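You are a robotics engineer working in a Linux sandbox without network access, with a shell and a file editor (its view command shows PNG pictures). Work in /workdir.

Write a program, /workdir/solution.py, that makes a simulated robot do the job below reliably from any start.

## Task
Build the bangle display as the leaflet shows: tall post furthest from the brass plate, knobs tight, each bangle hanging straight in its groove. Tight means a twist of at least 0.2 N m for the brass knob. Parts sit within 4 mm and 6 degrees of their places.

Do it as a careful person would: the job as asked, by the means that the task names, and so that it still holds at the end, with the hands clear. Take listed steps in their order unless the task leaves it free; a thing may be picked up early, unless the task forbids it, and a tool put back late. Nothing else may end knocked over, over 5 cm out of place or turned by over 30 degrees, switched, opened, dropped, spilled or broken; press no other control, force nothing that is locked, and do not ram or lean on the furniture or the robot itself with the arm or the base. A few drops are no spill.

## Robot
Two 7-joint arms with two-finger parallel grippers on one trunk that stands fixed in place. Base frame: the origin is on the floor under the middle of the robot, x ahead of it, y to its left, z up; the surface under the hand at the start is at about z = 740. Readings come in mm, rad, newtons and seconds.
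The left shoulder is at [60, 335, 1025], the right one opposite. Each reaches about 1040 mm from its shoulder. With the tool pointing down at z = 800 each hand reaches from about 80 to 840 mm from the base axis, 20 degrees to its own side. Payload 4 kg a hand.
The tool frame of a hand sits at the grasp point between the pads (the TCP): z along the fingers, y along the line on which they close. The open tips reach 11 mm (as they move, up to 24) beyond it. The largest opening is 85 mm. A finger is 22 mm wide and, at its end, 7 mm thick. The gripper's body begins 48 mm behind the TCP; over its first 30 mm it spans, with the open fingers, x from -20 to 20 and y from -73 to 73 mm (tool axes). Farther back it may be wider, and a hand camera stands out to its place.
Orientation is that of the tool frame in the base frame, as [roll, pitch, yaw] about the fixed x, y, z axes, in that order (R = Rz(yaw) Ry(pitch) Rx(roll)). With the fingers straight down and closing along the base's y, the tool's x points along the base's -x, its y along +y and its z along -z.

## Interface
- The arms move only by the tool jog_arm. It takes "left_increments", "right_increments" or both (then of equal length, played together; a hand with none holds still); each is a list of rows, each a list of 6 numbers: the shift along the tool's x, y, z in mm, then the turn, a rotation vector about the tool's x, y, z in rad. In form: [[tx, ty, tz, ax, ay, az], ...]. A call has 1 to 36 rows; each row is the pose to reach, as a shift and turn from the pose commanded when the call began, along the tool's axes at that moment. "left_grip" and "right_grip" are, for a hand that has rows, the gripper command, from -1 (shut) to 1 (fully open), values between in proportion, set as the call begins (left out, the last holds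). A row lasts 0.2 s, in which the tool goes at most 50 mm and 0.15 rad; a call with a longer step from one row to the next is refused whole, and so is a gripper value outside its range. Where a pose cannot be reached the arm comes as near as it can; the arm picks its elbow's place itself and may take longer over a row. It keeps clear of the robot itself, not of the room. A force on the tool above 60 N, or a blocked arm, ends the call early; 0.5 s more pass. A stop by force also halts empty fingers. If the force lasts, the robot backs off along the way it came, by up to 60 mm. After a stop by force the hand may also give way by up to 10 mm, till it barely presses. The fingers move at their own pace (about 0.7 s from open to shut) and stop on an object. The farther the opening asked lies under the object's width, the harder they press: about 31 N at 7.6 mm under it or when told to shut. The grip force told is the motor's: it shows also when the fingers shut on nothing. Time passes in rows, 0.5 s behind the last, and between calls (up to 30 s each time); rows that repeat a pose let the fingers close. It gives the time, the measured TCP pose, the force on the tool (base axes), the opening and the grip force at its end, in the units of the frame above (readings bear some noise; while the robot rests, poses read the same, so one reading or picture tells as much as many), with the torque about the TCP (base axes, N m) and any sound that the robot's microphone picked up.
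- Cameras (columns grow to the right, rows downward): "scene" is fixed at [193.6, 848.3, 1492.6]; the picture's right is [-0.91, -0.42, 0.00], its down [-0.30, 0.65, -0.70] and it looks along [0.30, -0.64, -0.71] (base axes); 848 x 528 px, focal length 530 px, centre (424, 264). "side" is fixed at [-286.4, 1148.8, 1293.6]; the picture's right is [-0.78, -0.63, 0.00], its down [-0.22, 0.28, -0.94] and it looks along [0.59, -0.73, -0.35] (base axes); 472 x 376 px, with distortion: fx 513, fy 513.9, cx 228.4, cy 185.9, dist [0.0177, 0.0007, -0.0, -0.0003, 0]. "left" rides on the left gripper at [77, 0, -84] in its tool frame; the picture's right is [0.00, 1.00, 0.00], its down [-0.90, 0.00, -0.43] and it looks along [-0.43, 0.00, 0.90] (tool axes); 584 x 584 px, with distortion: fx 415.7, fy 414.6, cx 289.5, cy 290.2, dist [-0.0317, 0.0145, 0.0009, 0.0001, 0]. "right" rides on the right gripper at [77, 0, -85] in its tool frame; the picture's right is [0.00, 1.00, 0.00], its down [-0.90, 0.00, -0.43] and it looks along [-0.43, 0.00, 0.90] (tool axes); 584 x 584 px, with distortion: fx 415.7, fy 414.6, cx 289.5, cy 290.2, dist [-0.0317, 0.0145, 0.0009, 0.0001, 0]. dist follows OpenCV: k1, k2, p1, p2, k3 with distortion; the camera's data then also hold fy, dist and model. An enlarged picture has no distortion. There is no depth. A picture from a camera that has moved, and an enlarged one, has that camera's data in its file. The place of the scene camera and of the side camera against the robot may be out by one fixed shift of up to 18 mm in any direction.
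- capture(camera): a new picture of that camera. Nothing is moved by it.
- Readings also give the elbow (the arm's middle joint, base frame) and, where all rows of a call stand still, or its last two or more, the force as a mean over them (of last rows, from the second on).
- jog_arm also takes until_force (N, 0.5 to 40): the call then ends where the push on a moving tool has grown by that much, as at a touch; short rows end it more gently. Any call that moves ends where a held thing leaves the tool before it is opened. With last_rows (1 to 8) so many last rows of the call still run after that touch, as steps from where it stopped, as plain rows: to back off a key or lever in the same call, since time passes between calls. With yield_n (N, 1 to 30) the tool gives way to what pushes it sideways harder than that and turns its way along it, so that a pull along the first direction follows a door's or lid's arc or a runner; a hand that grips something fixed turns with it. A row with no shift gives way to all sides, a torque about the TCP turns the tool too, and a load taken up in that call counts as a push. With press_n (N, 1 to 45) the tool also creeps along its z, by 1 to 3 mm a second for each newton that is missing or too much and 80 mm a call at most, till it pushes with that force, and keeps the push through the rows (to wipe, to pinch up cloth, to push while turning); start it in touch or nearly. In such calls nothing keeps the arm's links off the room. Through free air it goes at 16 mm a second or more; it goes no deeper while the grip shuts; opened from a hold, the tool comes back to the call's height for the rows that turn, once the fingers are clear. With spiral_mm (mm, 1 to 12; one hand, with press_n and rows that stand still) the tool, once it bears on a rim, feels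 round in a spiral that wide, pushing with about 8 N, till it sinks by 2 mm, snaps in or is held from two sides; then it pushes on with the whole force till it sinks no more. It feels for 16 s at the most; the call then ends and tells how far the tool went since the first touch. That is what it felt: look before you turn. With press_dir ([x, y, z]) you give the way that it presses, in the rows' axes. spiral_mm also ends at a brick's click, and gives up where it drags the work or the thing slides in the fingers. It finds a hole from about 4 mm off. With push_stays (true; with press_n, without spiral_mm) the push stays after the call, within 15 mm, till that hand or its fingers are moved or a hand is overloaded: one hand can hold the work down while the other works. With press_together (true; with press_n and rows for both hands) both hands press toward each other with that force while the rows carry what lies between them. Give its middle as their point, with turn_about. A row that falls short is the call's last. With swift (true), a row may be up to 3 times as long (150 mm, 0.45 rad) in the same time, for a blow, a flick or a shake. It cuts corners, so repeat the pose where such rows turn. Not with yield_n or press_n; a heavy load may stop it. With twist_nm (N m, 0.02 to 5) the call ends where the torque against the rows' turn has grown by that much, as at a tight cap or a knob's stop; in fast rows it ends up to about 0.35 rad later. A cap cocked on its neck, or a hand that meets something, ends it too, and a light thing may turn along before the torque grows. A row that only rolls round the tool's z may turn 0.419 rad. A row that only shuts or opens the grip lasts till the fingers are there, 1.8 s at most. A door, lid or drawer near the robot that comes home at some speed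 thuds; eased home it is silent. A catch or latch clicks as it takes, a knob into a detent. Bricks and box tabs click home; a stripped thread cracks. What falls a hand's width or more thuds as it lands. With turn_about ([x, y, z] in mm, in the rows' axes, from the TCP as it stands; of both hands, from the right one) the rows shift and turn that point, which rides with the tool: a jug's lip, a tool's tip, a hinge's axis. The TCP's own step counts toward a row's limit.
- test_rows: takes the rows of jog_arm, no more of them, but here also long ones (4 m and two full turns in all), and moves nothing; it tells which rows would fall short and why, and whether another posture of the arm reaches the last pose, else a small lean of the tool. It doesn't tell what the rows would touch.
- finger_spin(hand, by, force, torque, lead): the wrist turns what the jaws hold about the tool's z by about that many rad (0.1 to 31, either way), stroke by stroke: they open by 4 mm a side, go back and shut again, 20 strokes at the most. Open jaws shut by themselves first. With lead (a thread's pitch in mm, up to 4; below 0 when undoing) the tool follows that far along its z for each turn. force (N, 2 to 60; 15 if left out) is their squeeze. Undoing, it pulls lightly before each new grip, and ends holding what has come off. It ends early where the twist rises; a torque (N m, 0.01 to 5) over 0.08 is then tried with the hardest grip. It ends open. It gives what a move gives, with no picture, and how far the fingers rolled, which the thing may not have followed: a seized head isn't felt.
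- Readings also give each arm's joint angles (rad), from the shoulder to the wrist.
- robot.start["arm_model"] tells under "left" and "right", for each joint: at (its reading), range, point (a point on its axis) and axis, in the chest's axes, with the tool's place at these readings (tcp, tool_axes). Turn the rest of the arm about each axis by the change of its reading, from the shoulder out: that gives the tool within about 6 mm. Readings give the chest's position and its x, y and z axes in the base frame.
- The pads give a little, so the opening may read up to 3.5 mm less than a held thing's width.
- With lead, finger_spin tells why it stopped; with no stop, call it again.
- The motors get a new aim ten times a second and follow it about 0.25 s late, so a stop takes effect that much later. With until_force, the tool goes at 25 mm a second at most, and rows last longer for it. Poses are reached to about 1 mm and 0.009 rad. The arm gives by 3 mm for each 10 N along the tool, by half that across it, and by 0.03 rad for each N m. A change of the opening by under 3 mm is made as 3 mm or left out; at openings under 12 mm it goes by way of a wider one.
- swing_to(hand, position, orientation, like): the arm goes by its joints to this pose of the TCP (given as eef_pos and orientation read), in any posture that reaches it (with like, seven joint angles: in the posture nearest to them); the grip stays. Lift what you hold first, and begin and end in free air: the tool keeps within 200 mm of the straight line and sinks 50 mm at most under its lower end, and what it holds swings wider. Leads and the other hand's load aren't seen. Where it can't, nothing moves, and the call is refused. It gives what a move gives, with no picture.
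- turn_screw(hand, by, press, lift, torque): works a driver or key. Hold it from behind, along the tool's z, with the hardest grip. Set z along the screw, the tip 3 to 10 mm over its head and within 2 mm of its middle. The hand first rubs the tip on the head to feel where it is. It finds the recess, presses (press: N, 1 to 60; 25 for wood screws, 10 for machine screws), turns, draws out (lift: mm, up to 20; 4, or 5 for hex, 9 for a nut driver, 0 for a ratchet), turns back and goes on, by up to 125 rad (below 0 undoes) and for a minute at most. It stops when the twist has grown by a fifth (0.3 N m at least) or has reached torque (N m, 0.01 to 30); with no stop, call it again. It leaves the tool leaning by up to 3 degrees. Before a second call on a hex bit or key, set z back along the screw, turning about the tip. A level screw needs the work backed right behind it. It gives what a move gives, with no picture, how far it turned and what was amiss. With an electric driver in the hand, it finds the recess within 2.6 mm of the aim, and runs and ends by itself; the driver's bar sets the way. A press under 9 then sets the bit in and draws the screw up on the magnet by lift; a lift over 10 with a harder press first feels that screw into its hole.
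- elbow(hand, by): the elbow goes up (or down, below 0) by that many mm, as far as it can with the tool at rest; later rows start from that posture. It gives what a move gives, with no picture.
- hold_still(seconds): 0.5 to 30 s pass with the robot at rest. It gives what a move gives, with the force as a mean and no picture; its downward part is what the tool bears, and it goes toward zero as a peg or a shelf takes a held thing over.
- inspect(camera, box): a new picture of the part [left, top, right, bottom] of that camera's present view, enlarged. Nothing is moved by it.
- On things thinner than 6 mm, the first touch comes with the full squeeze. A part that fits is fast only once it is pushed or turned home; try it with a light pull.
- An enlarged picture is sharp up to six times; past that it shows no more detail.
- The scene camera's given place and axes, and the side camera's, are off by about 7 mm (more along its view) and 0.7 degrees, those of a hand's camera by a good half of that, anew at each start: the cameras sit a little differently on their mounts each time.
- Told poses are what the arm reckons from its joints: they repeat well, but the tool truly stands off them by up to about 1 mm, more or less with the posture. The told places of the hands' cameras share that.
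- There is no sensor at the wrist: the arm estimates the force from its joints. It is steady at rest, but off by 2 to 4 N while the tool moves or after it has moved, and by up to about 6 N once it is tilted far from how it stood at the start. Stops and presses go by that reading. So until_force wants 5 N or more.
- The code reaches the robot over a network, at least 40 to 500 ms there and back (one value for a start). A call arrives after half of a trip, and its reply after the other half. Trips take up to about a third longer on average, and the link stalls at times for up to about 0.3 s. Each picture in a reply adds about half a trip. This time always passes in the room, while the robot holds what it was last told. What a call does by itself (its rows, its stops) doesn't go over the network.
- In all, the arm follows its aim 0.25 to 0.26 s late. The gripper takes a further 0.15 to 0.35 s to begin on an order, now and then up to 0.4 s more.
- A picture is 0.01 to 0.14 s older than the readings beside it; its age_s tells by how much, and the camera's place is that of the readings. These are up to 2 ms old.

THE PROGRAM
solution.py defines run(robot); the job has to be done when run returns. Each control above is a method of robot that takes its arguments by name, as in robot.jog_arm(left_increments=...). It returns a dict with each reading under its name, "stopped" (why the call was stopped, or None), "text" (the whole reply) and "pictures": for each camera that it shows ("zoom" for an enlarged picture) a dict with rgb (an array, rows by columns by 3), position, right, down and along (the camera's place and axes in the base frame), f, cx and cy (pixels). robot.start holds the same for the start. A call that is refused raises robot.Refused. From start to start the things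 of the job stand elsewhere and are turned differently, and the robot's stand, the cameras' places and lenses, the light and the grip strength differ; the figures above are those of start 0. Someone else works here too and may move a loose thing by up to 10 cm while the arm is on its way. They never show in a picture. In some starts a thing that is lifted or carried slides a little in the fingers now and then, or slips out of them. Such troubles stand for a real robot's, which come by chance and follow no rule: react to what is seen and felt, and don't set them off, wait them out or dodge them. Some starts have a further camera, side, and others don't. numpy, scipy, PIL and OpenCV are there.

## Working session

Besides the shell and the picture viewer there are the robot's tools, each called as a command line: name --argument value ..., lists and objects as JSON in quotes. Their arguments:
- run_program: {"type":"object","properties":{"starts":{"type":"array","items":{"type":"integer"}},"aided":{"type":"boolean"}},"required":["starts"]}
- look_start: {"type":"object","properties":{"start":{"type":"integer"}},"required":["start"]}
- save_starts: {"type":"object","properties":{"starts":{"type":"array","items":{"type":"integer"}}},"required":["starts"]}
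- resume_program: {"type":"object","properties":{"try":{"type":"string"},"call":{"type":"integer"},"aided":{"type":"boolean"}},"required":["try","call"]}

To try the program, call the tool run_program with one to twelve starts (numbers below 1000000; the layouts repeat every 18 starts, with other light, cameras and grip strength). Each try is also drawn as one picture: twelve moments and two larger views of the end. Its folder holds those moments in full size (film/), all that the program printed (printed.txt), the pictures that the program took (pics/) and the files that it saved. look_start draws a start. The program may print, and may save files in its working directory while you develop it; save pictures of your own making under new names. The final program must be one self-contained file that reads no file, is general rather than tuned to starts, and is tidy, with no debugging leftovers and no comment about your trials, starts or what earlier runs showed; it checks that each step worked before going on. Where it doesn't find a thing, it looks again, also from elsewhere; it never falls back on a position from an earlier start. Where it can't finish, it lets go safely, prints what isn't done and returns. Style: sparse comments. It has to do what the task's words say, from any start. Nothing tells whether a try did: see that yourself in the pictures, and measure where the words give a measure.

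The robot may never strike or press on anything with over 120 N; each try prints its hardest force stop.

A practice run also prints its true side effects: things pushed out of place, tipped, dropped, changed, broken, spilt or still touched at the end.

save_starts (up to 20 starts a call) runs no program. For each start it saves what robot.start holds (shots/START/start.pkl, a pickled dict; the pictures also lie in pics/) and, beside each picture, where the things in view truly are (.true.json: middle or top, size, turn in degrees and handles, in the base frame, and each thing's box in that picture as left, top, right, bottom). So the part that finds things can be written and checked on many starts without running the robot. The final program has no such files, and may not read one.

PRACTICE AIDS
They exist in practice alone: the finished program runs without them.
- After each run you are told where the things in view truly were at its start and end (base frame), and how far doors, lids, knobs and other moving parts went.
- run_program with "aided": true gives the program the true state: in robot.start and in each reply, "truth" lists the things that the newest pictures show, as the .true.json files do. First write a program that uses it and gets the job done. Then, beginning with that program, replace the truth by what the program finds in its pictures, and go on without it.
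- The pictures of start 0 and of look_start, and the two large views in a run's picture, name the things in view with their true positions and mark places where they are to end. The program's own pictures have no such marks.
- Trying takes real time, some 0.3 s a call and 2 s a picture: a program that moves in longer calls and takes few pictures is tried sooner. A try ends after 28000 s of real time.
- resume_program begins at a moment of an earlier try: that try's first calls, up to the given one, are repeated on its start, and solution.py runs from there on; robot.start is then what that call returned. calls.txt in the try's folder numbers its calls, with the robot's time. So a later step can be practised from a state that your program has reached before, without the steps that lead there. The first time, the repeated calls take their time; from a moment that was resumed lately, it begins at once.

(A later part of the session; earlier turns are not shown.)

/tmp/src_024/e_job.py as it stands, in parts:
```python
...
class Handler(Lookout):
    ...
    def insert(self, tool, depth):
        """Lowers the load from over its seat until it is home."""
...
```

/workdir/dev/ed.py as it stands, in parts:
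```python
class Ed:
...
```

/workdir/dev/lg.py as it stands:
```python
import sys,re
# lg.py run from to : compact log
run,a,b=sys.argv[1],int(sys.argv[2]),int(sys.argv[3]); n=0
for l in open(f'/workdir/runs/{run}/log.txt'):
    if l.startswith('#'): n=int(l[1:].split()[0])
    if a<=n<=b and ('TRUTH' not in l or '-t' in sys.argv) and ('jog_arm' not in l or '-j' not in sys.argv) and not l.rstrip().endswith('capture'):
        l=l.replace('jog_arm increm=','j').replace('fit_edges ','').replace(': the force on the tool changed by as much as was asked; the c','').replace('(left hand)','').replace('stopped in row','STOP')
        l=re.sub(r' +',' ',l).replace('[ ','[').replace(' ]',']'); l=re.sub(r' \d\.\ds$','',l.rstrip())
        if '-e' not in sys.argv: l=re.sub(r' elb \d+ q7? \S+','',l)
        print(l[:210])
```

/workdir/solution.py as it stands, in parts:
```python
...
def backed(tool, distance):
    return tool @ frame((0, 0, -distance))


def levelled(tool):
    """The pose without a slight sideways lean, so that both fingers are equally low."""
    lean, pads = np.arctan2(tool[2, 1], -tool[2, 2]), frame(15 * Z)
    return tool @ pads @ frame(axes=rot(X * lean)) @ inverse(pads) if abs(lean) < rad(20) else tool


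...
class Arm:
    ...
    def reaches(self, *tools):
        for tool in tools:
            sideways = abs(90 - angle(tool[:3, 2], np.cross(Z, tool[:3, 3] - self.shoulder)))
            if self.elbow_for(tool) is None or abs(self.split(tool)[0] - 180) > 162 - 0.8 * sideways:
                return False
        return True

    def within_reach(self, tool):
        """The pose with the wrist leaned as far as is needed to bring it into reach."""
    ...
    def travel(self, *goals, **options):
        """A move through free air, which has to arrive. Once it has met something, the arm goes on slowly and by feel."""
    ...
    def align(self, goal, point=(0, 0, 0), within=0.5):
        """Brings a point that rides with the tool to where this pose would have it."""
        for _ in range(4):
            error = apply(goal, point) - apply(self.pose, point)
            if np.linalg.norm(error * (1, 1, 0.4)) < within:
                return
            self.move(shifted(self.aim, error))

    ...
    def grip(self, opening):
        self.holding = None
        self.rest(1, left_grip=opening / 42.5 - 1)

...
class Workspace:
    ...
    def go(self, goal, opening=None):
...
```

run_program --starts '[132,134,135,133,136,138]' --aided true

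```text
start 132: the program ran to its end; ended at 362 s after 221 calls; force stops 0; side effects: none; picture: runs/024_start132/film.png
truly, at the start (base frame, mm): display plinth middle [620.0, 161.0, 755.0], turned -106.0 degrees; short post middle [521.0, 373.0, 828.0], turned -77.0 degrees; velvet bar middle [560.0, 536.0, 764.0], turned 13.0 degrees; green chunky bangle middle [533.0, -134.0, 786.0], turned -92.0 degrees; green chunky bangle middle [636.0, -169.0, 786.0], turned -92.0 degrees; blue chunky bangle middle [639.0, -73.0, 786.0], turned -92.0 degrees; blue chunky bangle middle [536.0, -39.0, 786.0], turned -92.0 degrees; purple chunky bangle middle [531.0, -198.0, 786.0], turned -92.0 degrees; purple chunky bangle middle [638.0, -106.0, 786.0], turned -92.0 degrees; tall post middle [667.0, 407.0, 873.0], turned -77.0 degrees; velvet bar middle [577.0, 463.0, 764.0], turned 13.0 degrees; red chunky bangle middle [535.0, -71.0, 786.0], turned -92.0 degrees; red chunky bangle middle [635.0, -201.0, 786.0], turned -92.0 degrees; orange chunky bangle middle [637.0, -138.0, 786.0], turned -92.0 degrees; orange chunky bangle middle [532.0, -166.0, 786.0], turned -92.0 degrees; yellow chunky bangle middle [640.0, -41.0, 786.0], turned -92.0 degrees
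truly, at the end (base frame, mm): display plinth middle [620.0, 161.0, 755.0], turned -106.0 degrees; short post middle [574.0, 174.0, 827.0], turned -105.0 degrees; velvet bar middle [666.0, 148.0, 967.0], turned -105.0 degrees; green chunky bangle middle [529.0, -122.0, 796.0], turned -92.0 degrees; green chunky bangle middle [636.0, -169.0, 786.0], turned -92.0 degrees; blue chunky bangle middle [639.0, -73.0, 786.0], turned -92.0 degrees; blue chunky bangle middle [536.0, -39.0, 786.0], turned -92.0 degrees; purple chunky bangle middle [531.0, -198.0, 786.0], turned -92.0 degrees; purple chunky bangle middle [638.0, -106.0, 786.0], turned -92.0 degrees; tall post middle [666.0, 148.0, 872.0], turned -105.0 degrees; velvet bar middle [574.0, 174.0, 877.0], turned -105.0 degrees; red chunky bangle middle [535.0, -71.0, 786.0], turned -92.0 degrees; red chunky bangle middle [635.0, -201.0, 786.0], turned -92.0 degrees; orange chunky bangle middle [637.0, -138.0, 786.0], turned -92.0 degrees; orange chunky bangle middle [532.0, -166.0, 786.0], turned -92.0 degrees; yellow chunky bangle middle [640.0, -41.0, 786.0], turned -92.0 degrees
#147 the green bangle at the right: induced drop
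#171 the green bangle at the right: the arm fell short of its goal
#179 the green bangle at the right: the arm fell short of its goal
#187 the green bangle at the right: the arm fell short of its goal
#196 the green bangle at the right: the arm fell short of its goal
#204 the green bangle at the right: the arm fell short of its goal
#212 the green bangle at the right: the arm fell short of its goal
#220 the green bangle at the right: the arm fell short of its goal
#221 Not done: the green bangle at the right, the green bangle at the left, the red bangle at the right, the red bangle at the left

start 134: the program ran to its end; ended at 509 s after 320 calls; force stops 0; side effects: none; picture: runs/024_start134/film.png
truly, at the start (base frame, mm): display plinth middle [591.0, 103.0, 755.0], turned -95.0 degrees; short post middle [420.0, 308.0, 828.0], turned -95.0 degrees; velvet bar middle [507.0, 452.0, 764.0], turned -5.0 degrees; green chunky bangle middle [422.0, -246.0, 786.0], turned -78.0 degrees; green chunky bangle middle [531.0, -255.0, 786.0], turned -78.0 degrees; blue chunky bangle middle [511.0, -161.0, 786.0], turned -78.0 degrees; blue chunky bangle middle [403.0, -153.0, 786.0], turned -78.0 degrees; purple chunky bangle middle [436.0, -308.0, 786.0], turned -78.0 degrees; purple chunky bangle middle [518.0, -194.0, 786.0], turned -78.0 degrees; tall post middle [570.0, 296.0, 873.0], turned -95.0 degrees; velvet bar middle [501.0, 377.0, 764.0], turned -5.0 degrees; red chunky bangle middle [409.0, -185.0, 786.0], turned -78.0 degrees; red chunky bangle middle [538.0, -287.0, 786.0], turned -78.0 degrees; orange chunky bangle middle [524.0, -225.0, 786.0], turned -78.0 degrees; orange chunky bangle middle [429.0, -277.0, 786.0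], turned -78.0 degrees; yellow chunky bangle middle [504.0, -130.0, 786.0], turned -78.0 degrees
truly, at the end (base frame, mm): display plinth middle [591.0, 103.0, 755.0], turned -95.0 degrees; short post middle [543.0, 107.0, 827.0], turned -95.0 degrees; velvet bar middle [639.0, 98.0, 967.0], turned -95.0 degrees; green chunky bangle middle [539.0, 63.0, 862.0], turned -95.0 degrees; green chunky bangle middle [547.0, 152.0, 862.0], turned -94.0 degrees; blue chunky bangle middle [510.0, -158.0, 786.0], turned -78.0 degrees; blue chunky bangle middle [402.0, -153.0, 786.0], turned -78.0 degrees; purple chunky bangle middle [435.0, -305.0, 786.0], turned -78.0 degrees; purple chunky bangle middle [517.0, -193.0, 786.0], turned -78.0 degrees; tall post middle [639.0, 98.0, 872.0], turned -95.0 degrees; velvet bar middle [543.0, 107.0, 877.0], turned -95.0 degrees; red chunky bangle middle [643.0, 144.0, 952.0], turned -94.0 degrees; red chunky bangle middle [635.0, 53.0, 952.0], turned -97.0 degrees; orange chunky bangle middle [524.0, -224.0, 786.0], turned -78.0 degrees; orange chunky bangle middle [429.0, -276.0, 786.0], turned -78.0 degrees; yellow chunky bangle middle [503.0, -127.0, 786.0], turned -78.0 degrees
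#151 the green bangle at the right: induced drop
#172 the green bangle at the right: the arm fell short of its goal
#199 the green bangle at the left: induced drop
#239 the red bangle at the right: induced drop
#285 the red bangle at the left: induced drop
#320 The display is built.

start 135: the program ran to its end; ended at 546 s after 338 calls; force stops 0; side effects: none; picture: runs/024_start135/film.png
truly, at the start (base frame, mm): display plinth middle [488.0, 207.0, 755.0], turned -104.0 degrees; short post middle [414.0, 399.0, 828.0], turned -86.0 degrees; velvet bar middle [479.0, 553.0, 764.0], turned 4.0 degrees; green chunky bangle middle [410.0, -127.0, 786.0], turned -92.0 degrees; green chunky bangle middle [513.0, -162.0, 786.0], turned -92.0 degrees; blue chunky bangle middle [516.0, -66.0, 786.0], turned -92.0 degrees; blue chunky bangle middle [413.0, -32.0, 786.0], turned -92.0 degrees; purple chunky bangle middle [408.0, -191.0, 786.0], turned -92.0 degrees; purple chunky bangle middle [515.0, -99.0, 786.0], turned -92.0 degrees; tall post middle [564.0, 409.0, 873.0], turned -86.0 degrees; velvet bar middle [484.0, 479.0, 764.0], turned 4.0 degrees; red chunky bangle middle [412.0, -64.0, 786.0], turned -92.0 degrees; red chunky bangle middle [512.0, -194.0, 786.0], turned -92.0 degrees; orange chunky bangle middle [514.0, -131.0, 786.0], turned -92.0 degrees; orange chunky bangle middle [409.0, -159.0, 786.0], turned -92.0 degrees; yellow chunky bangle middle [517.0, -34.0, 786.0], turned -92.0 degrees
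truly, at the end (base frame, mm): display plinth middle [488.0, 207.0, 755.0], turned -104.0 degrees; short post middle [442.0, 219.0, 827.0], turned -104.0 degrees; velvet bar middle [534.0, 195.0, 967.0], turned -104.0 degrees; green chunky bangle middle [431.0, 175.0, 862.0], turned -104.0 degrees; green chunky bangle middle [452.0, 262.0, 862.0], turned -103.0 degrees; blue chunky bangle middle [516.0, -69.0, 786.0], turned -91.0 degrees; blue chunky bangle middle [413.0, -35.0, 786.0], turned -91.0 degrees; purple chunky bangle middle [409.0, -194.0, 786.0], turned -91.0 degrees; purple chunky bangle middle [516.0, -101.0, 786.0], turned -91.0 degrees; tall post middle [534.0, 195.0, 872.0], turned -104.0 degrees; velvet bar middle [442.0, 219.0, 877.0], turned -104.0 degrees; red chunky bangle middle [545.0, 238.0, 952.0], turned -103.0 degrees; red chunky bangle middle [523.0, 151.0, 952.0], turned -104.0 degrees; orange chunky bangle middle [515.0, -133.0, 786.0], turned -91.0 degrees; orange chunky bangle middle [410.0, -159.0, 786.0], turned -91.0 degrees; yellow chunky bangle middle [517.0, -37.0, 786.0], turned -91.0 degrees
#43 the tall post: it slipped out of the fingers
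#174 the green bangle at the right: induced drop
#219 the green bangle at the left: induced drop
#264 the red bangle at the right: induced drop
#305 the red bangle at the left: the fingers met something at the red bangle
#338 The display is built.

start 133: the program ran to its end; ended at 1096 s after 520 calls; force stops 0; side effects: none; picture: runs/024_start133/film.png
truly, at the start (base frame, mm): display plinth middle [491.0, 145.0, 755.0], turned -107.0 degrees; short post middle [356.0, 395.0, 828.0], turned -89.0 degrees; velvet bar middle [484.0, 593.0, 761.0], turned 172.0 degrees; green chunky bangle middle [389.0, -148.0, 786.0], turned -91.0 degrees; green chunky bangle middle [492.0, -182.0, 786.0], turned -91.0 degrees; blue chunky bangle middle [494.0, -86.0, 786.0], turned -91.0 degrees; blue chunky bangle middle [391.0, -54.0, 786.0], turned -91.0 degrees; purple chunky bangle middle [388.0, -212.0, 786.0], turned -91.0 degrees; purple chunky bangle middle [493.0, -119.0, 786.0], turned -91.0 degrees; tall post middle [506.0, 398.0, 873.0], turned -89.0 degrees; velvet bar middle [429.0, 471.0, 764.0], turned 1.0 degrees; red chunky bangle middle [390.0, -86.0, 786.0], turned -91.0 degrees; red chunky bangle middle [492.0, -214.0, 786.0], turned -91.0 degrees; orange chunky bangle middle [493.0, -151.0, 786.0], turned -91.0 degrees; orange chunky bangle middle [388.0, -180.0, 786.0], turned -91.0 degrees; yellow chunky bangle middle [495.0, -54.0, 786.0], turned -91.0 degrees
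truly, at the end (base frame, mm): display plinth middle [492.0, 146.0, 755.0], turned -106.0 degrees; short post middle [446.0, 159.0, 827.0], turned -106.0 degrees; velvet bar middle [538.0, 132.0, 967.0], turned 74.0 degrees; green chunky bangle middle [460.0, 201.0, 862.0], turned -109.0 degrees; green chunky bangle middle [431.0, 116.0, 862.0], turned -109.0 degrees; blue chunky bangle middle [531.0, -33.0, 813.0], turned -136.0 degrees; blue chunky bangle middle [480.0, 62.0, 827.0], turned -136.0 degrees; purple chunky bangle middle [368.0, -50.0, 801.0], turned -136.0 degrees; purple chunky bangle middle [509.0, -56.0, 807.0], turned -136.0 degrees; tall post middle [538.0, 132.0, 872.0], turned -106.0 degrees; velvet bar middle [446.0, 159.0, 877.0], turned -109.0 degrees; red chunky bangle middle [458.0, 39.0, 821.0], turned -136.0 degrees; red chunky bangle middle [513.0, 729.0, 745.0], turned 67.0 degrees; orange chunky bangle middle [487.0, -78.0, 802.0], turned -136.0 degrees; orange chunky bangle middle [391.0, -28.0, 807.0], turned -136.0 degrees; yellow chunky bangle middle [544.0, -21.0, 826.0], turned -138.0 degrees
#159 the green bangle at the right: induced drop
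#202 the green bangle at the left: induced drop
#241 the red bangle at the right: induced drop
#272 the red bangle at the right: the bangle caught on the way
#274 the red bangle at the right: the bar is not where it was
#286 the tall bar: the bar is not at its place
#297 the tall bar: the bar is not at its place
#308 the tall bar: the bar is not at its place
#347 the tall bar: the bar is not at its place
#358 the tall bar: the bar is not at its place
#369 the tall bar: the bar is not at its place
#380 the tall bar: the bar is not at its place
#391 the tall bar: the bar is not at its place
#398 the red bangle at the right: the fingers missed the red bangle
#431 the red bangle at the right: the fingers missed the red bangle
#465 the red bangle at the right: the fingers missed the red bangle
#500 the red bangle at the right: the fingers missed the red bangle
#519 the red bangle at the right: the red bangle is not where it was
#520 Not done: the tall bar, the red bangle at the right, the red bangle at the left

start 136: the program ran to its end; ended at 488 s after 303 calls; force stops 0; side effects: none; picture: runs/024_start136/film.png
truly, at the start (base frame, mm): display plinth middle [550.0, 178.0, 755.0], turned -109.0 degrees; short post middle [434.0, 403.0, 828.0], turned -84.0 degrees; velvet bar middle [494.0, 560.0, 764.0], turned 6.0 degrees; green chunky bangle middle [434.0, -139.0, 786.0], turned -88.0 degrees; green chunky bangle middle [539.0, -168.0, 786.0], turned -88.0 degrees; blue chunky bangle middle [537.0, -72.0, 786.0], turned -88.0 degrees; blue chunky bangle middle [432.0, -44.0, 786.0], turned -88.0 degrees; purple chunky bangle middle [436.0, -203.0, 786.0], turned -88.0 degrees; purple chunky bangle middle [537.0, -105.0,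 786.0], turned -88.0 degrees; tall post middle [584.0, 418.0, 873.0], turned -84.0 degrees; velvet bar middle [502.0, 485.0, 764.0], turned 6.0 degrees; red chunky bangle middle [433.0, -76.0, 786.0], turned -88.0 degrees; red chunky bangle middle [540.0, -200.0, 786.0], turned -88.0 degrees; orange chunky bangle middle [538.0, -137.0, 786.0], turned -88.0 degrees; orange chunky bangle middle [435.0, -171.0, 786.0], turned -88.0 degrees; yellow chunky bangle middle [536.0, -40.0, 786.0], turned -88.0 degrees
truly, at the end (base frame, mm): display plinth middle [550.0, 178.0, 755.0], turned -109.0 degrees; short post middle [504.0, 193.0, 827.0], turned -109.0 degrees; velvet bar middle [595.0, 162.0, 967.0], turned -108.0 degrees; green chunky bangle middle [489.0, 150.0, 862.0], turned -111.0 degrees; green chunky bangle middle [519.0, 237.0, 862.0], turned -109.0 degrees; blue chunky bangle middle [536.0, -66.0, 786.0], turned -89.0 degrees; blue chunky bangle middle [432.0, -39.0, 786.0], turned -89.0 degrees; purple chunky bangle middle [434.0, -195.0, 786.0], turned -89.0 degrees; purple chunky bangle middle [537.0, -102.0, 786.0], turned -89.0 degrees; tall post middle [595.0, 162.0, 872.0], turned -108.0 degrees; velvet bar middle [504.0, 193.0, 877.0], turned -109.0 degrees; red chunky bangle middle [610.0, 205.0, 952.0], turned -109.0 degrees; red chunky bangle middle [581.0, 121.0, 952.0], turned -108.0 degrees; orange chunky bangle middle [537.0, -130.0, 786.0], turned -89.0 degrees; orange chunky bangle middle [433.0, -163.0, 786.0], turned -89.0 degrees; yellow chunky bangle middle [536.0, -34.0, 786.0], turned -89.0 degrees
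#147 the green bangle at the right: induced drop
#186 the green bangle at the left: induced drop
#226 the red bangle at the right: induced drop
#268 the red bangle at the left: induced drop
#303 The display is built.

start 138: the program ran to its end; ended at 566 s after 347 calls; force stops 0; side effects: none; picture: runs/024_start138/film.png
truly, at the start (base frame, mm): display plinth middle [536.0, 114.0, 755.0], turned -102.0 degrees; short post middle [465.0, 347.0, 828.0], turned -94.0 degrees; velvet bar middle [551.0, 491.0, 764.0], turned -4.0 degrees; green chunky bangle middle [470.0, -191.0, 786.0], turned -84.0 degrees; green chunky bangle middle [577.0, -212.0, 786.0], turned -84.0 degrees; blue chunky bangle middle [567.0, -116.0, 786.0], turned -84.0 degrees; blue chunky bangle middle [461.0, -97.0, 786.0], turned -84.0 degrees; purple chunky bangle middle [477.0, -255.0, 786.0], turned -84.0 degrees; purple chunky bangle middle [571.0, -150.0, 786.0], turned -84.0 degrees; tall post middle [615.0, 336.0, 873.0], turned -94.0 degrees; velvet bar middle [505.0, 429.0, 764.0], turned -10.0 degrees; red chunky bangle middle [464.0, -129.0, 786.0], turned -84.0 degrees; red chunky bangle middle [581.0, -244.0, 786.0], turned -84.0 degrees; orange chunky bangle middle [574.0, -181.0, 786.0], turned -84.0 degrees; orange chunky bangle middle [474.0, -223.0, 786.0], turned -84.0 degrees; yellow chunky bangle middle [564.0, -85.0, 786.0], turned -84.0 degrees
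truly, at the end (base frame, mm): display plinth middle [536.0, 114.0, 755.0], turned -102.0 degrees; short post middle [489.0, 124.0, 827.0], turned -102.0 degrees; velvet bar middle [582.0, 104.0, 967.0], turned -102.0 degrees; green chunky bangle middle [480.0, 80.0, 862.0], turned -103.0 degrees; green chunky bangle middle [498.0, 167.0, 862.0], turned -103.0 degrees; blue chunky bangle middle [566.0, -108.0, 786.0], turned -85.0 degrees; blue chunky bangle middle [460.0, -89.0, 786.0], turned -85.0 degrees; purple chunky bangle middle [474.0, -245.0, 786.0], turned -85.0 degrees; purple chunky bangle middle [569.0, -144.0, 786.0], turned -85.0 degrees; tall post middle [583.0, 104.0, 872.0], turned -102.0 degrees; velvet bar middle [489.0, 124.0, 877.0], turned -102.0 degrees; red chunky bangle middle [592.0, 148.0, 952.0], turned -102.0 degrees; red chunky bangle middle [574.0, 61.0, 952.0], turned -101.0 degrees; orange chunky bangle middle [572.0, -176.0, 786.0], turned -85.0 degrees; orange chunky bangle middle [471.0, -213.0, 786.0], turned -85.0 degrees; yellow chunky bangle middle [563.0, -76.0, 786.0], turned -85.0 degrees
#41 the tall post: it slipped out of the fingers
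#100 the short bar: the bar does not go home
#181 the green bangle at the right: induced drop
#225 the green bangle at the left: induced drop
#267 the red bangle at the right: induced drop
#312 the red bangle at the left: induced drop
#347 The display is built.
```

```bash
cd /workdir/dev; python3 lg.py 024_start133 241 300 -e -t | cut -c1-200 | grep -v "NOTE" | head -120
```

```text
#241 451.7 j4 grip=-0.6 -> [469.1 -214.7 963.9] yaw 180 lean 25 off [-0.1 -0.1 -0.] F [-0.9 -1.7 -1.] o 16.8 elb 1314 q 1.2,0.8,0.2,1.0,0.2,1.1,-1.1 ['heard: thud']
DROPPED red bangle [-1.3 -1.5 0.]
!!!!! the red bangle at the right: induced drop
===== the red bangle at the right
#242 453.3 j1 grip=-0.53 -> [469.2 -214.6 963.4] yaw 180 lean 25 off [0. 0. -0.5] F [-0.9 -1.6 -1.] o 20.0 elb 1312 q 1.2,0.8,0.2,1.0,0.2,1.1,-1.1
#243 455.2 j5 -> [469.5 -214.7 1070.1] yaw 180 lean 25 off [0.3 -0.1 0.1] F [-0.7 -0.2 0.2] o 20.0 elb 1321 q 1.2,0.8,0.2,0.7,0.2,1.4,-1.0
#244 456.7 j3 -> [436.5 -215.5 1008.] yaw 180 lean 30 off [-0.1 -0.6 0.4] F [0.4 0.1 0.1] o 20.0 elb 1336 q 1.3,0.7,0.3,1.0,0.3,1.2,-1.2
#245 458.6 j1 grip=1.0 -> [436.7 -215.5 1008.2] yaw 180 lean 30 off [0.1 -0.6 0.6] F [0.5 0.1 0.2] o 85.3 elb 1336 q 1.3,0.7,0.3,1.0,0.3,1.2,-1.2
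 TRUTH red chunky bangle (493.0, -216.0, 787.0) -91.0 9
#247 461.8 j6 -> [337.5 -119. 1007.9] yaw 180 lean 30 off [0. 0.3 0.3] F [-1.1 -0.2 1.] o 85.3 elb 1403 q 1.5,0.4,0.3,1.6,0.4,1.0,-1.4
#249 465.2 j6 -> [461.1 -214.7 1060.7] yaw 180 lean 25 off [0.8 0.2 -0.6] F [-1.7 -0.1 -0.1] o 85.3 elb 1324 q 1.2,0.8,0.2,0.7,0.2,1.4,-1.1
#251 469.9 j16 -> [492.4 -229.6 1031.9] yaw 90 lean 15 off [0.9 -0.2 -0.9] F [-0.5 -0.3 0.6] o 85.3 elb 1273 q 0.8,0.9,-0.3,0.5,0.1,1.5,0.7
 hunt red bangle [491.5 -214.9]
 cand red bangle [495.3 -216.2 781.5] z [-0. -0.7 10.] x [-0.1 -10. -0.7] | 0.97 0.97 0.95 0.98 0.94
#253 476.2 j16 -> [443.6 -224.4 937.8] yaw 8 lean 5 off [0.5 -0.6 0.6] F [-0.7 0.1 0.6] o 85.3 elb 1256 q 0.9,1.0,-0.3,0.6,0.4,1.5,1.9
#255 476.2 inspect box=[124, 102, 454, 432]
#256 482.3 j20 -> [504.3 -228.4 915.4] yaw 128 lean 5 off [0.1 -0.9 -0.4] F [0.4 0. 0.1] o 85.3 elb 1217 q 0.9,1.1,-0.1,0.5,0.1,1.5,-0.0
#258 482.3 inspect box=[102, 89, 467, 455]
#259 488.5 j20 -> [515.3 -167.4 936.2] yaw 248 lean 5 off [0.5 -0.2 -1.] F [-0.8 0.3 0.6] o 85.3 elb 1258 q 0.8,1.0,0.1,0.6,-0.2,1.5,-1.9
#261 488.5 inspect box=[119, 104, 449, 434]
 STUDY red bangle q 0.83 [494.8 -216.1 784.8] z [-0. -0.8 10.] x [-0.2 -10. -0.8]
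 AIM red bangle [494.8 -216.1 784.8] z [-0. -0.8 10.] x [-0.2 -10. -0.8] grip 0 tool [472.3 -218. 832.7] [4.2 -0.3 -9.1]
#262 491.8 j1 grip=-0.53 -> [515.3 -167.4 936.3] yaw 248 lean 5 off [0.5 -0.2 -0.9] F [-0.8 0.3 0.6] o 20.3 elb 1258 q 0.8,1.0,0.1,0.6,-0.2,1.5,-1.9
#263 495.9 j16 -> [450.6 -217.4 878.1] yaw 177 lean 25 off [-0.5 -0.6 0.1] F [0.1 0.6 -0.2] o 20.3 elb 1298 q 1.2,0.9,0.1,1.2,0.3,0.9,-1.2
#264 497.2 j2 -> [458.4 -217.7 861.9] yaw 176 lean 25 off [0.1 -0.5 -0.7] F [-1.6 -0.1 -0.2] o 20.3 elb 1290 q 1.2,0.9,0.1,1.2,0.3,0.9,-1.2
#265 499.4 j7 until_=7 -> [472.6 -218.9 832.5] yaw 176 lean 25 off [0.3 -0.9 -0.2] F [-1.3 -1.2 0.4] o 20.3 elb 1272 q 1.2,0.9,0.1,1.2,0.3,0.8,-1.2
#266 500.9 j1 grip=-1.0 -> [472.7 -218.5 832.4] yaw 177 lean 25 off [0.4 -0.5 -0.3] F [-1. -0.4 1.3] o 9.9 elb 1272 q 1.2,0.9,0.2,1.2,0.3,0.8,-1.2
#267 502.4 j3 -> [472.3 -218.7 872.7] yaw 177 lean 25 off [0. -0.7 0.] F [-1.7 0.5 -3.3] o 9.9 elb 1290 q 1.2,0.9,0.1,1.1,0.3,0.9,-1.2
#268 506.1 j14 -> [481.3 -15.1 1076.8] yaw 164 lean 15 off [0.7 -0. -0.4] F [-0.4 -1.9 -3.9] o 11.6 elb 1415 q 0.8,0.4,0.0,1.3,0.1,1.2,-0.5
 TRUTH short post (444.0, 159.0, 827.0) -109.0 1
 TRUTH velvet bar (532.0, 134.0, 967.0) 70.0 1
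 TRUTH green chunky bangle (461.0, 201.0, 862.0) -115.0 122
 TRUTH green chunky bangle (427.0, 118.0, 862.0) -112.0 11
 TRUTH blue chunky bangle (560.0, 12.0, 940.0) -145.0 56
 TRUTH blue chunky bangle (493.0, 75.0, 882.0) -145.0 56
 TRUTH purple chunky bangle (405.0, 6.0, 996.0) -145.0 56
 TRUTH purple chunky bangle (542.0, -2.0, 963.0) -145.0 56
 TRUTH tall post (534.0, 133.0, 872.0) -107.0 1
 TRUTH velvet bar (444.0, 159.0, 877.0) -112.0 1
 TRUTH red chunky bangle (475.0, 61.0, 905.0) -145.0 56
 TRUTH red chunky bangle (490.0, -45.0, 1040.0) -137.0 39
 TRUTH orange chunky bangle (523.0, -18.0, 989.0) -139.0 49
 TRUTH orange chunky bangle (422.0, 20.0, 973.0) -145.0 56
 TRUTH yellow chunky bangle (577.0, 26.0, 917.0) -145.0 56
 fit_ring red q 0.40 (490.3 -19.3 1025.0) yaw -106.6 tilt 15.4 d [1.6 -3.9 -0.] [-0. -0. -0.4]
 Ring q 0.33 (494.7 -20.7 1011.8) yaw -106.6 tilt 15.4 d [0.2 0.9 -13.9] [-0. 0. 0.]
 HELD [-4.2 1.6 -0.4] [-0. -0. 0.4]
 Bar q 0.71 (534.0 133.9 966.8) yaw -109.5 tilt 0.7 d [-0. -4.6 0.4] [-0. -0.5 -3.1]
#270 508.2 j3 -> [473.1 -9.6 1021.7] yaw 161 lean 15 off [0.6 0.1 1.7] F [0.5 0.1 -1.1] o 11.6 elb 1414 q 0.7,0.4,-0.0,1.5,0.1,1.0,-0.5 ['heard: thud']
#271 513.5 j23 until_=8 -> [503.2 77.7 1017.4] yaw 161 lean 15 off [0. 0. 0.] F [-1.7 -2.7 -1.1] o 11.9 elb 1423 q 0.5,0.3,-0.0,1.6,0.0,1.0,-0.2 STOP 22 : the force on the tool changed by as much as w
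#272 516.7 j12 -> [473.2 -8.8 1020.3] yaw 161 lean 16 off [0.7 0.9 0.3] F [0.7 0.5 -0.5] o 11.9 elb 1415 q 0.7,0.4,-0.0,1.5,0.1,1.0,-0.5
!!!!! the red bangle at the right: the bangle caught on the way
===== the red bangle at the right
#273 518.6 j5 -> [473.7 -9.7 1080.7] yaw 161 lean 16 off [1.2 0. 0.7] F [0.3 -0.3 -0.6] o 11.9 elb 1420 q 0.7,0.4,-0.0,1.3,0.1,1.2,-0.5
 TRUTH display plinth (492.0, 146.0, 755.0) -106.0 0
 TRUTH short post (446.0, 159.0, 827.0) -106.0 0
 TRUTH velvet bar (538.0, 132.0, 967.0) 74.0 0
 TRUTH green chunky bangle (460.0, 201.0, 862.0) -109.0 124
 TRUTH green chunky bangle (431.0, 116.0, 862.0) -109.0 11
 TRUTH blue chunky bangle (531.0, -33.0, 813.0) -136.0 20
 TRUTH blue chunky bangle (480.0, 62.0, 827.0) -136.0 22
 TRUTH purple chunky bangle (368.0, -50.0, 801.0) -136.0 13
 TRUTH purple chunky bangle (509.0, -56.0, 807.0) -136.0 15
 TRUTH tall post (538.0, 132.0, 872.0) -106.0 0
 TRUTH velvet bar (446.0, 159.0, 877.0) -109.0 0
 TRUTH red chunky bangle (458.0, 39.0, 821.0) -136.0 15
 TRUTH red chunky bangle (478.0, -43.0, 1049.0) -154.0 48
 TRUTH orange chunky bangle (487.0, -78.0, 802.0) -136.0 14
 TRUTH orange chunky bangle (391.0, -28.0, 807.0) -136.0 15
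 TRUTH yellow chunky bangle (544.0, -21.0, 826.0) -138.0 35
 fit_ring red q 0.36 (479.3 -14.4 1028.0) yaw -109.8 tilt 15.7 d [0.8 -3.5 0.] [-0. -0. -0.2]
 Ring q 0.46 (479.2 -14.3 1022.4) yaw -109.8 tilt 15.7 d [-0.1 -1.6 -5.4] [-0. -0. -0.]
 HELD [-7.7 2.3 -0.4] [-0. 0. 0.7]
 Bar q 0.27 (541.8 130.6 966.7) yaw -109.5 tilt 0.7 d [0.5 8.5 -0.3] [0. 0.1 -0.1]
!!!!! the red bangle at the right: the bar is not where it was
===== the tall bar
 Bar q 0.29 (533.4 132.7 967.3) yaw -107.0 tilt 0.7 d [1.4 -0.1 0.5] [-0. 0. 2.5]
#276 522.6 j9 -> [546.9 130.2 1141.8] yaw 163 lean 10 off [0.1 0.1 1.2] F [-0.5 0.6 -0.5] o 11.9 elb 1415 q 0.4,0.4,0.0,1.1,0.0,1.5,-0.1
 TRUTH red chunky bangle (550.0, 98.0, 1109.0) -148.0 48
 Bar q 0.31 (535.6 132.7 968.6) yaw -108.0 tilt 0.7 d [0.6 2. 1.8] [-0.2 -0.1 1.5]
#278 528.8 j23 -> [331.3 112.2 1141.3] yaw 15 lean 5 off [0.1 -0.2 0.7] F [1.4 0.7 0.6] o 11.9 elb 1444 q 0.3,0.1,-0.5,1.5,0.1,1.5,2.1
#279 530.5 j4 -> [326.4 112.2 1124.9] yaw 11 lean 5 off [0. 0.2 0.5] F [0.3 0.9 0.5] o 11.9 elb 1445 q 0.3,0.1,-0.5,1.6,0.1,1.5,2.2
 TRUTH red chunky bangle (317.0, 140.0, 1090.0) 76.0 55
 search wood 0.41@498,140
#281 537.0 j25 -> [549.2 128. 1138.5] yaw 160 lean 9 off [0.9 0.6 1.9] F [-0.1 -0.3 -0.3] o 11.9 elb 1411 q 0.4,0.4,-0.0,1.1,0.0,1.5,-0.1
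#282 538.5 j3 -> [563.9 128.2 1138.6] yaw 170 lean 10 off [0.8 -0.2 2.] F [-0.9 0.7 -1.] o 11.9 elb 1407 q 0.4,0.4,0.0,1.0,0.0,1.5,-0.2
#283 539.8 j2 -> [562.6 129.1 1136.4] yaw 170 lean 10 off [-0.5 0.7 -0.2] F [-0.1 -0.5 0.4] o 11.9 elb 1407 q 0.4,0.4,0.0,1.0,0.0,1.5,-0.2
 TRUTH red chunky bangle (570.0, 98.0, 1104.0) -141.0 48
 Plinth q 0.42 (493.8 145.6 770.3) yaw 74.0 tilt 0.0 d [4.2 5.2 0.3] [0. 0. 2.]
#285 544.1 j14 -> [531.9 120.8 1141.] yaw 83 lean 10 off [-0.5 0.1 0.4] F [0.4 0.2 -2.] o 11.9 elb 1396 q 0.2,0.5,-0.3,0.9,-0.0,1.7,1.3
 TRUTH red chunky bangle (501.0, 111.0, 1108.0) 133.0 49
 Bar q 0.35 (534.7 132.3 966.8) yaw -106.6 tilt 1.1 d [1.3 1.2 -0.1] [0.2 -0.3 2.9]
!!!!! the tall bar: the bar is not at its place
===== the tall bar
 Bar q 0.35 (535.7 131.9 967.2) yaw -106.8 tilt 0.4 d [1.3 2.3 0.4] [-0.5 0.1 2.6]
#288 548.9 j13 -> [546.1 130.4 1140.8] yaw 163 lean 10 off [-0.7 0.3 0.2] F [-0.3 1. 0.3] o 11.9 elb 1414 q 0.4,0.4,0.0,1.1,0.0,1.5,-0.1
 TRUTH red chunky bangle (549.0, 99.0, 1108.0) -147.0 48
 Bar q 0.35 (537.1 133.2 964.4) yaw -107.0 tilt 0.8 d [-0.3 3.2 -2.5] [-0.2 1.3 2.5]
#290 555.0 j23 -> [330.7 112.6 1141.2] yaw 15 lean 5 off [-0.5 0.2 0.6] F [-0.4 -0.1 0.4] o 11.9 elb 1445 q 0.3,0.1,-0.5,1.5,0.1,1.6,2.1
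#291 556.6 j4 -> [325.6 111.9 1124.9] yaw 11 lean 5 off [-0.8 -0.1 0.5] F [0.6 1.2 -0.2] o 11.9 elb 1445 q 0.3,0.1,-0.5,1.6,0.1,1.5,2.2
 TRUTH red chunky bangle (316.0, 140.0, 1090.0) 76.0 54
 search wood 0.39@493,135
#293 563.2 j25 -> [544. 122.5 1136.5] yaw 160 lean 9 off [0.4 -0.2 -0.1] F [0.9 -0.3 0.5] o 11.9 elb 1412 q 0.4,0.4,-0.0,1.1,0.0,1.5,-0.1
#294 564.7 j3 -> [557.8 123.9 1137.1] yaw 170 lean 10 off [-0.3 0.5 0.5] F [-1.4 -0.3 1.1] o 11.9 elb 1408 q 0.4,0.4,0.0,1.0,0.0,1.5,-0.2
 TRUTH red chunky bangle (565.0, 92.0, 1103.0) -140.0 48
 Plinth q 0.43 (493.7 145.7 770.2) yaw 74.0 tilt 0.0 d [10.5 2.1 0.2] [0. -0. 2.]
#296 569.0 j14 -> [531.7 120.9 1141.] yaw 83 lean 10 off [-0.7 0.2 0.4] F [-0.2 0.5 -0.3] o 11.9 elb 1396 q 0.2,0.5,-0.3,0.9,-0.0,1.7,1.3
 TRUTH red chunky bangle (501.0, 111.0, 1108.0) 133.0 48
 Bar q 0.32 (534.8 132.2 966.6) yaw -106.6 tilt 1.1 d [1.4 1.4 -0.3] [0.1 -0.4 2.9]
!!!!! the tall bar: the bar is not at its place
===== the tall bar
 Bar q 0.37 (535.6 131.9 967.4) yaw -106.9 tilt 0.7 d [1.4 2.2 0.6] [-0.3 -0.1 2.6]
#299 573.8 j13 -> [546.5 130.2 1140.4] yaw 163 lean 10 off [-0.3 0.1 -0.2] F [0.5 0.6 1.1] o 11.9 elb 1414 q 0.4,0.4,0.0,1.1,0.0,1.5,-0.1
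 TRUTH red chunky bangle (550.0, 99.0, 1107.0) -146.0 48
 Bar q 0.28 (534.8 133.6 965.9) yaw -108.4 tilt 0.4 d [0. 0.9 -0.9] [-0.1 0.3 1.1]
```

```bash
cd /workdir/dev; python3 lg.py 024_start132 160 181 -e | cut -c1-200 | grep -v NOTE; echo; python3 lg.py 024_start138 84 116 -t | cut -c1-200
```

```text
#161 253.5 inspect box=[136, 107, 459, 431]
#162 258.3 j19 -> [546.8 -140.6 956.4] yaw 136 lean 5 off [-0.3 -0.7 1.2] F [0.9 0.3 0.9] o 85.2 elb 1277 q 0.7,0.9,-0.1,0.7,0.1,1.4,-0.0
#164 258.3 inspect box=[133, 107, 456, 430]
#165 263.1 j19 -> [535.4 -99. 955.8] yaw 256 lean 5 off [0. -0.6 0.6] F [1.7 -0.2 0.4] o 85.2 elb 1270 q 0.9,0.9,0.3,0.7,-0.2,1.6,-2.0
#167 263.1 inspect box=[134, 104, 458, 428]
 STUDY green bangle q 0.89 [529.2 -123. 796.] z [0.4 3.7 9.3] x [0.3 9.3 -3.7]
 AIM green bangle [529.2 -123. 796.] z [0.4 3.7 9.3] x [0.3 9.3 -3.7] grip 1 tool [531.4 -133.6 804.1] [-0.4 3. -9.5]
#168 269.1 j24 -> [533.3 -154.2 873.6] yaw 101 lean 11 off [-0.8 -0.8 1.] F [3.1 1.4 -0.1] o 85.2 elb 1204 q 0.9,1.1,-0.0,0.5,0.2,1.6,0.5
#169 270.2 j2 -> [533.4 -155. 871.8] yaw 99 lean 11 off [-0.7 -0.4 0.9] F [1.9 1. -0.7] o 85.2 elb 1206 q 0.9,1.1,-0.0,0.5,0.2,1.5,0.5
#170 271.5 j3 -> [532.2 -147.9 851.2] yaw 98 lean 14 off [-0.6 -3.5 12.7] F [1.9 0.4 -0.7] o 85.2 elb 1103 q 0.9,1.4,0.0,0.0,0.2,1.9,0.6
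#171 272.5 j2 -> [531.3 -146.5 850.] yaw 98 lean 14 off [-1.5 -2.1 11.5] F [2.9 2. 1.1] o 85.2 elb 1102 q 0.9,1.4,0.0,0.0,0.2,1.9,0.6
!!!!! the green bangle at the right: the arm fell short of its goal
===== the green bangle at the right
 AIM green bangle [529.2 -123. 796.] z [0.4 3.7 9.3] x [0.3 9.3 -3.7] grip 1 tool [531.4 -133.6 804.1] [-0.4 3. -9.5]
#172 275.9 j11 -> [531.9 -146.5 1139.] yaw 100 lean 20 off [0.6 0. -1.] F [1.2 -0.1 -1.9] o 85.2 elb 1336 q 0.9,0.7,0.0,0.5,0.2,1.6,0.5
#173 277.3 swing_to positi=[487.97703589789427, -96.7710489355839, 1155.314420666582] like=[0.862708476151361, 0.591, 0.00375, 0.72175, 0.153, 1.6165, 0.40575000000000006] orient=[-2.9169677916654324,
#174 278.5 swing_to positi=[437.8418972181319, -44.99321531594717, 1166.1215457887274] like=[0.8404169523027222, 0.444, 0.0025, 0.9145000000000001, 0.10200000000000001, 1.641, 0.2705] orient=[-3.00543
#175 279.8 swing_to positi=[382.12029467124995, 8.00233364861623, 1170.8915879699973] like=[0.8181254284540833, 0.29700000000000004, 0.0012499999999999998, 1.10725, 0.05100000000000002, 1.6655, 0.1352
#176 281.1 swing_to positi=[321.76091558804177, 60.97875966806481, 1169.1959640929356] like=[0.7958339046054443, 0.15, 0.0, 1.3, 0.0, 1.69, 0.0] orient=[-3.1415442666524864, -0.0014468365615623036, -0
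#177 284.1 j12 -> [532.8 -155.1 870.7] yaw 98 lean 11 off [-1.3 -0.5 -0.2] F [0.8 1. -0.8] o 85.2 elb 1209 q 0.9,1.1,-0.0,0.6,0.2,1.5,0.5
#178 285.4 j3 -> [532.3 -148.3 850.3] yaw 97 lean 14 off [-0.5 -3.9 11.8] F [1.7 0.9 1.1] o 85.2 elb 1104 q 0.9,1.4,0.0,0.0,0.2,1.9,0.6
#179 286.8 j2 -> [531.3 -146.7 848.8] yaw 97 lean 14 off [-1.5 -2.3 10.3] F [1.7 0.4 -0.1] o 85.2 elb 1099 q 0.9,1.4,0.0,0.0,0.2,1.9,0.6
!!!!! the green bangle at the right: the arm fell short of its goal
===== the green bangle at the right
 AIM green bangle [529.2 -123. 796.] z [0.4 3.7 9.3] x [0.3 9.3 -3.7] grip 1 tool [531.4 -133.6 804.1] [-0.4 3. -9.5]
#180 290.3 j11 -> [532. -145.4 1139.6] yaw 100 lean 20 off [0.7 1.3 -0.4] F [0. 0.8 -1.5] o 85.2 elb 1336 q 0.9,0.7,0.0,0.5,0.2,1.6,0.6
#181 291.6 swing_to positi=[488.09332742856697, -96.72435933576043, 1156.179875764522] like=[0.8608963984460524, 0.591, 0.009000000000000001, 0.718, 0.14250000000000002, 1.61875, 0.41775000000000007] 

#84 141.9 j1 grip=0.22 -> [503.4 428.9 884.3] yaw 171 lean 0 off [0.2 -0.2 -1.4] F [0.8 0.4 -0.7] o 52.0
 Bar q 0.91 (504.2 429.7 763.4) yaw 170.4 tilt 0.3 d [-1.2 -0.7 0.2] [-0.2 -0.1 -0.]
#86 143.4 j3 -> [504.5 429.2 810.6] yaw 170 lean 0 off [0.1 -0.4 -1.3] F [-0.5 2.2 0.8] o 52.0
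#87 145.6 j8 until_=7 -> [504.5 429.6 774.1] yaw 170 lean 0 off [0.3 -0. -1.8] F [0.8 0.7 0.9] o 52.0
#88 147.3 j1 grip=-1.0 -> [504.7 429.5 774.5] yaw 170 lean 0 off [0.5 -0.1 -1.4] F [1.1 0.9 0.9] o 40.0
#89 148.9 j5 -> [504.2 429.2 834.7] yaw 170 lean 0 off [-0. -0.4 -1.2] F [0. 0.3 -2.8] o 40.0
#90 153.7 j21 -> [443.4 151.8 942.8] yaw 79 lean 0 off [0.5 -0.3 -1.1] F [0.4 2.4 -2.1] o 40.0
 TRUTH velvet bar (444.0, 152.0, 929.0) -101.0 0
 Bar q 0.82 (443.0 151.8 928.5) yaw 79.1 tilt 0.0 d [-0.6 0.4 -3.2] [0.3 0.3 0.]
 HELD [0.1 0.4 1.8] [-0.3 0.3 -0.]
 Post q 0.81 (487.5 124.3 748.5) yaw -101.2 tilt 0.3 d [-0.4 -0.5 -0.1] [0.1 0.1 -0.1]
#92 155.5 j5 -> [489.3 123.5 945.6] yaw 79 lean 1 off [1.4 -0.1 -1.2] F [-1.1 1.3 -1.6] o 40.0
#93 156.9 j4 until_=7 -> [489.2 123.6 927.7] yaw 79 lean 1 off [1.3 -0. -1.1] F [-0.1 1.5 0.6] o 40.0
#94 157.9 j2 -> [487.8 123.6 929.4] yaw 79 lean 1 off [1.2 -0. -0.5] F [0.1 2.7 -1.] o 40.0
#95 160.3 j9 until_=6 -> [487.6 123.7 895.5] yaw 79 lean 1 off [0. 0. 0.] F [0. 2.4 0.1] o 40.0 STOP 9
#96 161.7 j4 press_=10 press_=[0.008999878500492074, 0.0035925003601307392, 0.9999530469617757] -> [488.4 123. 895.3] yaw 79 lean 0 off [0.8 -0.7 -0.2] F [-1.2 3. 8.9] o 40.0
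#97 162.8 j2 until_=6 -> [488.3 123.4 895.4] yaw 79 lean 0 off [0. 0. 0.] F [0.7 0.8 0.8] o 40.0 STOP 2
#98 164.2 j4 press_=10 press_=[0.006999942833473391, 0.001592613896649705, 0.9999742318586535] -> [488.4 123.2 895.3] yaw 79 lean 0 off [0.1 -0.2 -0.1] F [-0.2 1. 9.1] o 40.0
#99 165.3 j2 until_=6 -> [488.2 123.7 895.5] yaw 79 lean 0 off [0. 0. 0.] F [0.9 0.9 0.8] o 40.0 STOP 2
#100 167.4 j8 -> [487.4 124. 946.2] yaw 79 lean 0 off [-0.8 0.3 -0.6] F [0.1 0.7 -3.1] o 40.0
!!!!! the short bar: the bar does not go home
===== the short bar
#101 169.1 j5 -> [441.9 153.2 946.5] yaw 79 lean 1 off [-0.9 0.2 -0.3] F [2. 0.6 -1.1] o 40.0
 TRUTH velvet bar (443.0, 153.0, 928.0) -101.0 1
 Bar q 0.82 (442.0 153.2 927.6) yaw 78.7 tilt 0.7 d [-0.1 -0.4 -4.6] [-0. -0.2 0.1]
 HELD [0.2 0.1 6.4] [-0.3 0.1 -0.2]
 Post q 0.91 (487.9 124.1 748.4) yaw -101.6 tilt 0.3 d [0.1 0.5 -0.1] [-0. 0. -0.3]
#103 170.9 j5 -> [487.7 123.1 950.6] yaw 78 lean 1 off [-0.3 -0.5 -0.7] F [0.9 1.5 -0.5] o 40.0
#104 172.3 j4 until_=7 -> [487.2 123.6 932.4] yaw 78 lean 1 off [-0.8 0. -0.9] F [1.3 2. -0.1] o 40.0
#105 173.3 j2 -> [487.4 123.6 933.6] yaw 78 lean 1 off [-1.4 0.2 -0.6] F [1. 1.5 -0.6] o 40.0
#106 174.3 j2 -> [488.8 123.2 932.9] yaw 78 lean 1 off [-0.5 -0.1 -1.] F [0.5 1.9 -0.3] o 40.0
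#107 175.3 j2 -> [487.4 123.6 934.] yaw 78 lean 1 off [-1. 0. -0.4] F [0.8 2.3 -1.2] o 40.0
#108 176.3 j2 -> [488.4 124. 933.3] yaw 78 lean 1 off [-0.5 0.5 -0.4] F [0.3 1.1 -1.4] o 40.0
#109 178.9 j9 until_=6 -> [487.7 123.4 895.4] yaw 78 lean 1 off [0. 0. 0.] F [1. 1.4 0.5] o 40.0 STOP 9
#110 180.3 j4 press_=8 press_=[0.011999712002073594, 0.008591929196267053, 0.9998910869012454] -> [488.6 122.9 895.6] yaw 78 lean 1 off [0.9 -0.5 0.2] F [0.8 1.3 6.9] o 40.0
#111 181.9 j1 grip=0.22 -> [488.5 123. 895.6] yaw 78 lean 1 off [-0.1 0.1 0.] F [2. 1.9 0.] o 52.5
#112 183.9 j7 -> [487.1 122.8 1001.5] yaw 78 lean 1 off [-0.1 0.7 -4.1] F [0.7 2.7 -0.7] o 52.5
#113 184.9 j2 -> [487.8 121.9 1005.1] yaw 78 lean 1 off [0.6 -0.2 -0.5] F [0.4 2.4 -0.4] o 52.5
 TRUTH velvet bar (489.0, 124.0, 877.0) -102.0 0
 Bar q 0.90 (488.5 124.1 876.3) yaw -101.7 tilt 0.1 d [-0.7 0.4 -0.1] [0.1 -0.1 -0.2]
===== the tall bar
#115 188.9 j16 -> [549.7 492.7 885.8] yaw 176 lean 0 off [0.4 0.4 -0.1] F [1.2 2.5 0.1] o 52.5
 Bar q 0.85 (550.1 492.6 763.2) yaw 175.9 tilt 0.3 d [-1.5 -0.4 -0.2] [0.5 0.1 -0.1]
```

```bash
cd /workdir; python3 - <<'E'
import sys; sys.path.insert(0,'dev')
from ed import Ed
e=Ed('src/e_job.py')
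e('''        return grip, levelled(tool)
''','''        level = levelled(tool)
        return grip, level if self.arm.reaches(level, backed(level, grip.overlap + 6)) else tool
''')
e('''            try:
                self.go(arm.within_reach(backed(tool, grip.standoff)), grip.opening)
            except Trouble:
                self.balked.append(tool)
                raise
''','''            with self.trying(tool):
                self.go(arm.within_reach(backed(tool, grip.standoff)), grip.opening)
''')
e('''        arm.travel(near)
        arm.align(near, within=0.8)
''','''        with self.trying(tool):
            arm.travel(near)
        arm.align(near, within=0.8)
''')
e('''    def pick(self, thing, wish):
''','''    @contextmanager
    def trying(self, tool):
        """A pose of the tool that cannot be got to is avoided from then on."""
        try:
            yield
        except Trouble:
            self.balked.append(tool)
            raise

    def pick(self, thing, wish):
''')
Ed('src/a_base.py')('from contextlib import suppress','from contextlib import contextmanager, suppress')
E
cd dev; timeout 500 python3 mock.py; python3 -m pyflakes ../solution.py 2>&1 | head
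```

```text
0 The display is built.
   robot 767s cpu 5s [ 282.8 -208.2  776.5] [ 545.2  554.  1159.8]
1 The display is built.
   robot 766s cpu 4s [ 313.9 -251.8  776.5] [ 640.   494.  1158.2]
2 The display is built.
   robot 767s cpu 5s [ 313.8 -216.6  776.5] [ 587.2  554.  1238.2]
3 The display is built.
   robot 776s cpu 5s [ 313.9 -266.   776.5] [ 629.1  528.  1140. ]
4 The display is built.
   robot 772s cpu 5s [ 313.9 -255.5  776.5] [ 530.9  509.  1219.2]
5 The display is built.
   robot 773s cpu 6s [ 313.9 -197.   776.5] [ 540.8  569.  1140. ]
6 The display is built.
   robot 779s cpu 6s [ 313.8 -200.2  776.5] [ 700.8  536.  1140. ]
7 The display is built.
   robot 774s cpu 6s [ 313.9 -213.6  776.5] [ 574.3  593.  1140. ]
8 The display is built.
   robot 770s cpu 5s [ 313.9 -320.3  776.5] [ 650.4  452.  1198.2]
9 The display is built.
   robot 778s cpu 6s [ 313.9 -192.2  776.5] [ 564.  554. 1140.]
10 The display is built.
   robot 778s cpu 6s [ 313.9 -204.5  776.5] [ 638.1  560.  1140. ]
11 The display is built.
   robot 776s cpu 6s [ 313.9 -195.5  776.5] [ 587.9  551.  1198.2]
12 The display is built.
   robot 775s cpu 6s [ 313.9 -259.6  776.5] [ 615.  491. 1140.]
13 The display is built.
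   robot 769s cpu 5s [ 313.9 -220.   776.5] [ 602.4  566.  1159.8]
14 The display is built.
   robot 765s cpu 4s [ 313.9 -207.9  776.5] [ 599.7  555.  1159.8]
15 The display is built.
   robot 765s cpu 4s [ 313.9 -194.8  776.5] [ 613.4  558.  1179.2]
16 The display is built.
   robot 766s cpu 4s [ 313.9 -201.8  776.5] [ 586.3  574.  1199.2]
17 The display is built.
   robot 764s cpu 4s [ 313.9 -252.2  776.5] [ 610.4  508.  1140. ]
python3.13: No module named pyflakes
```

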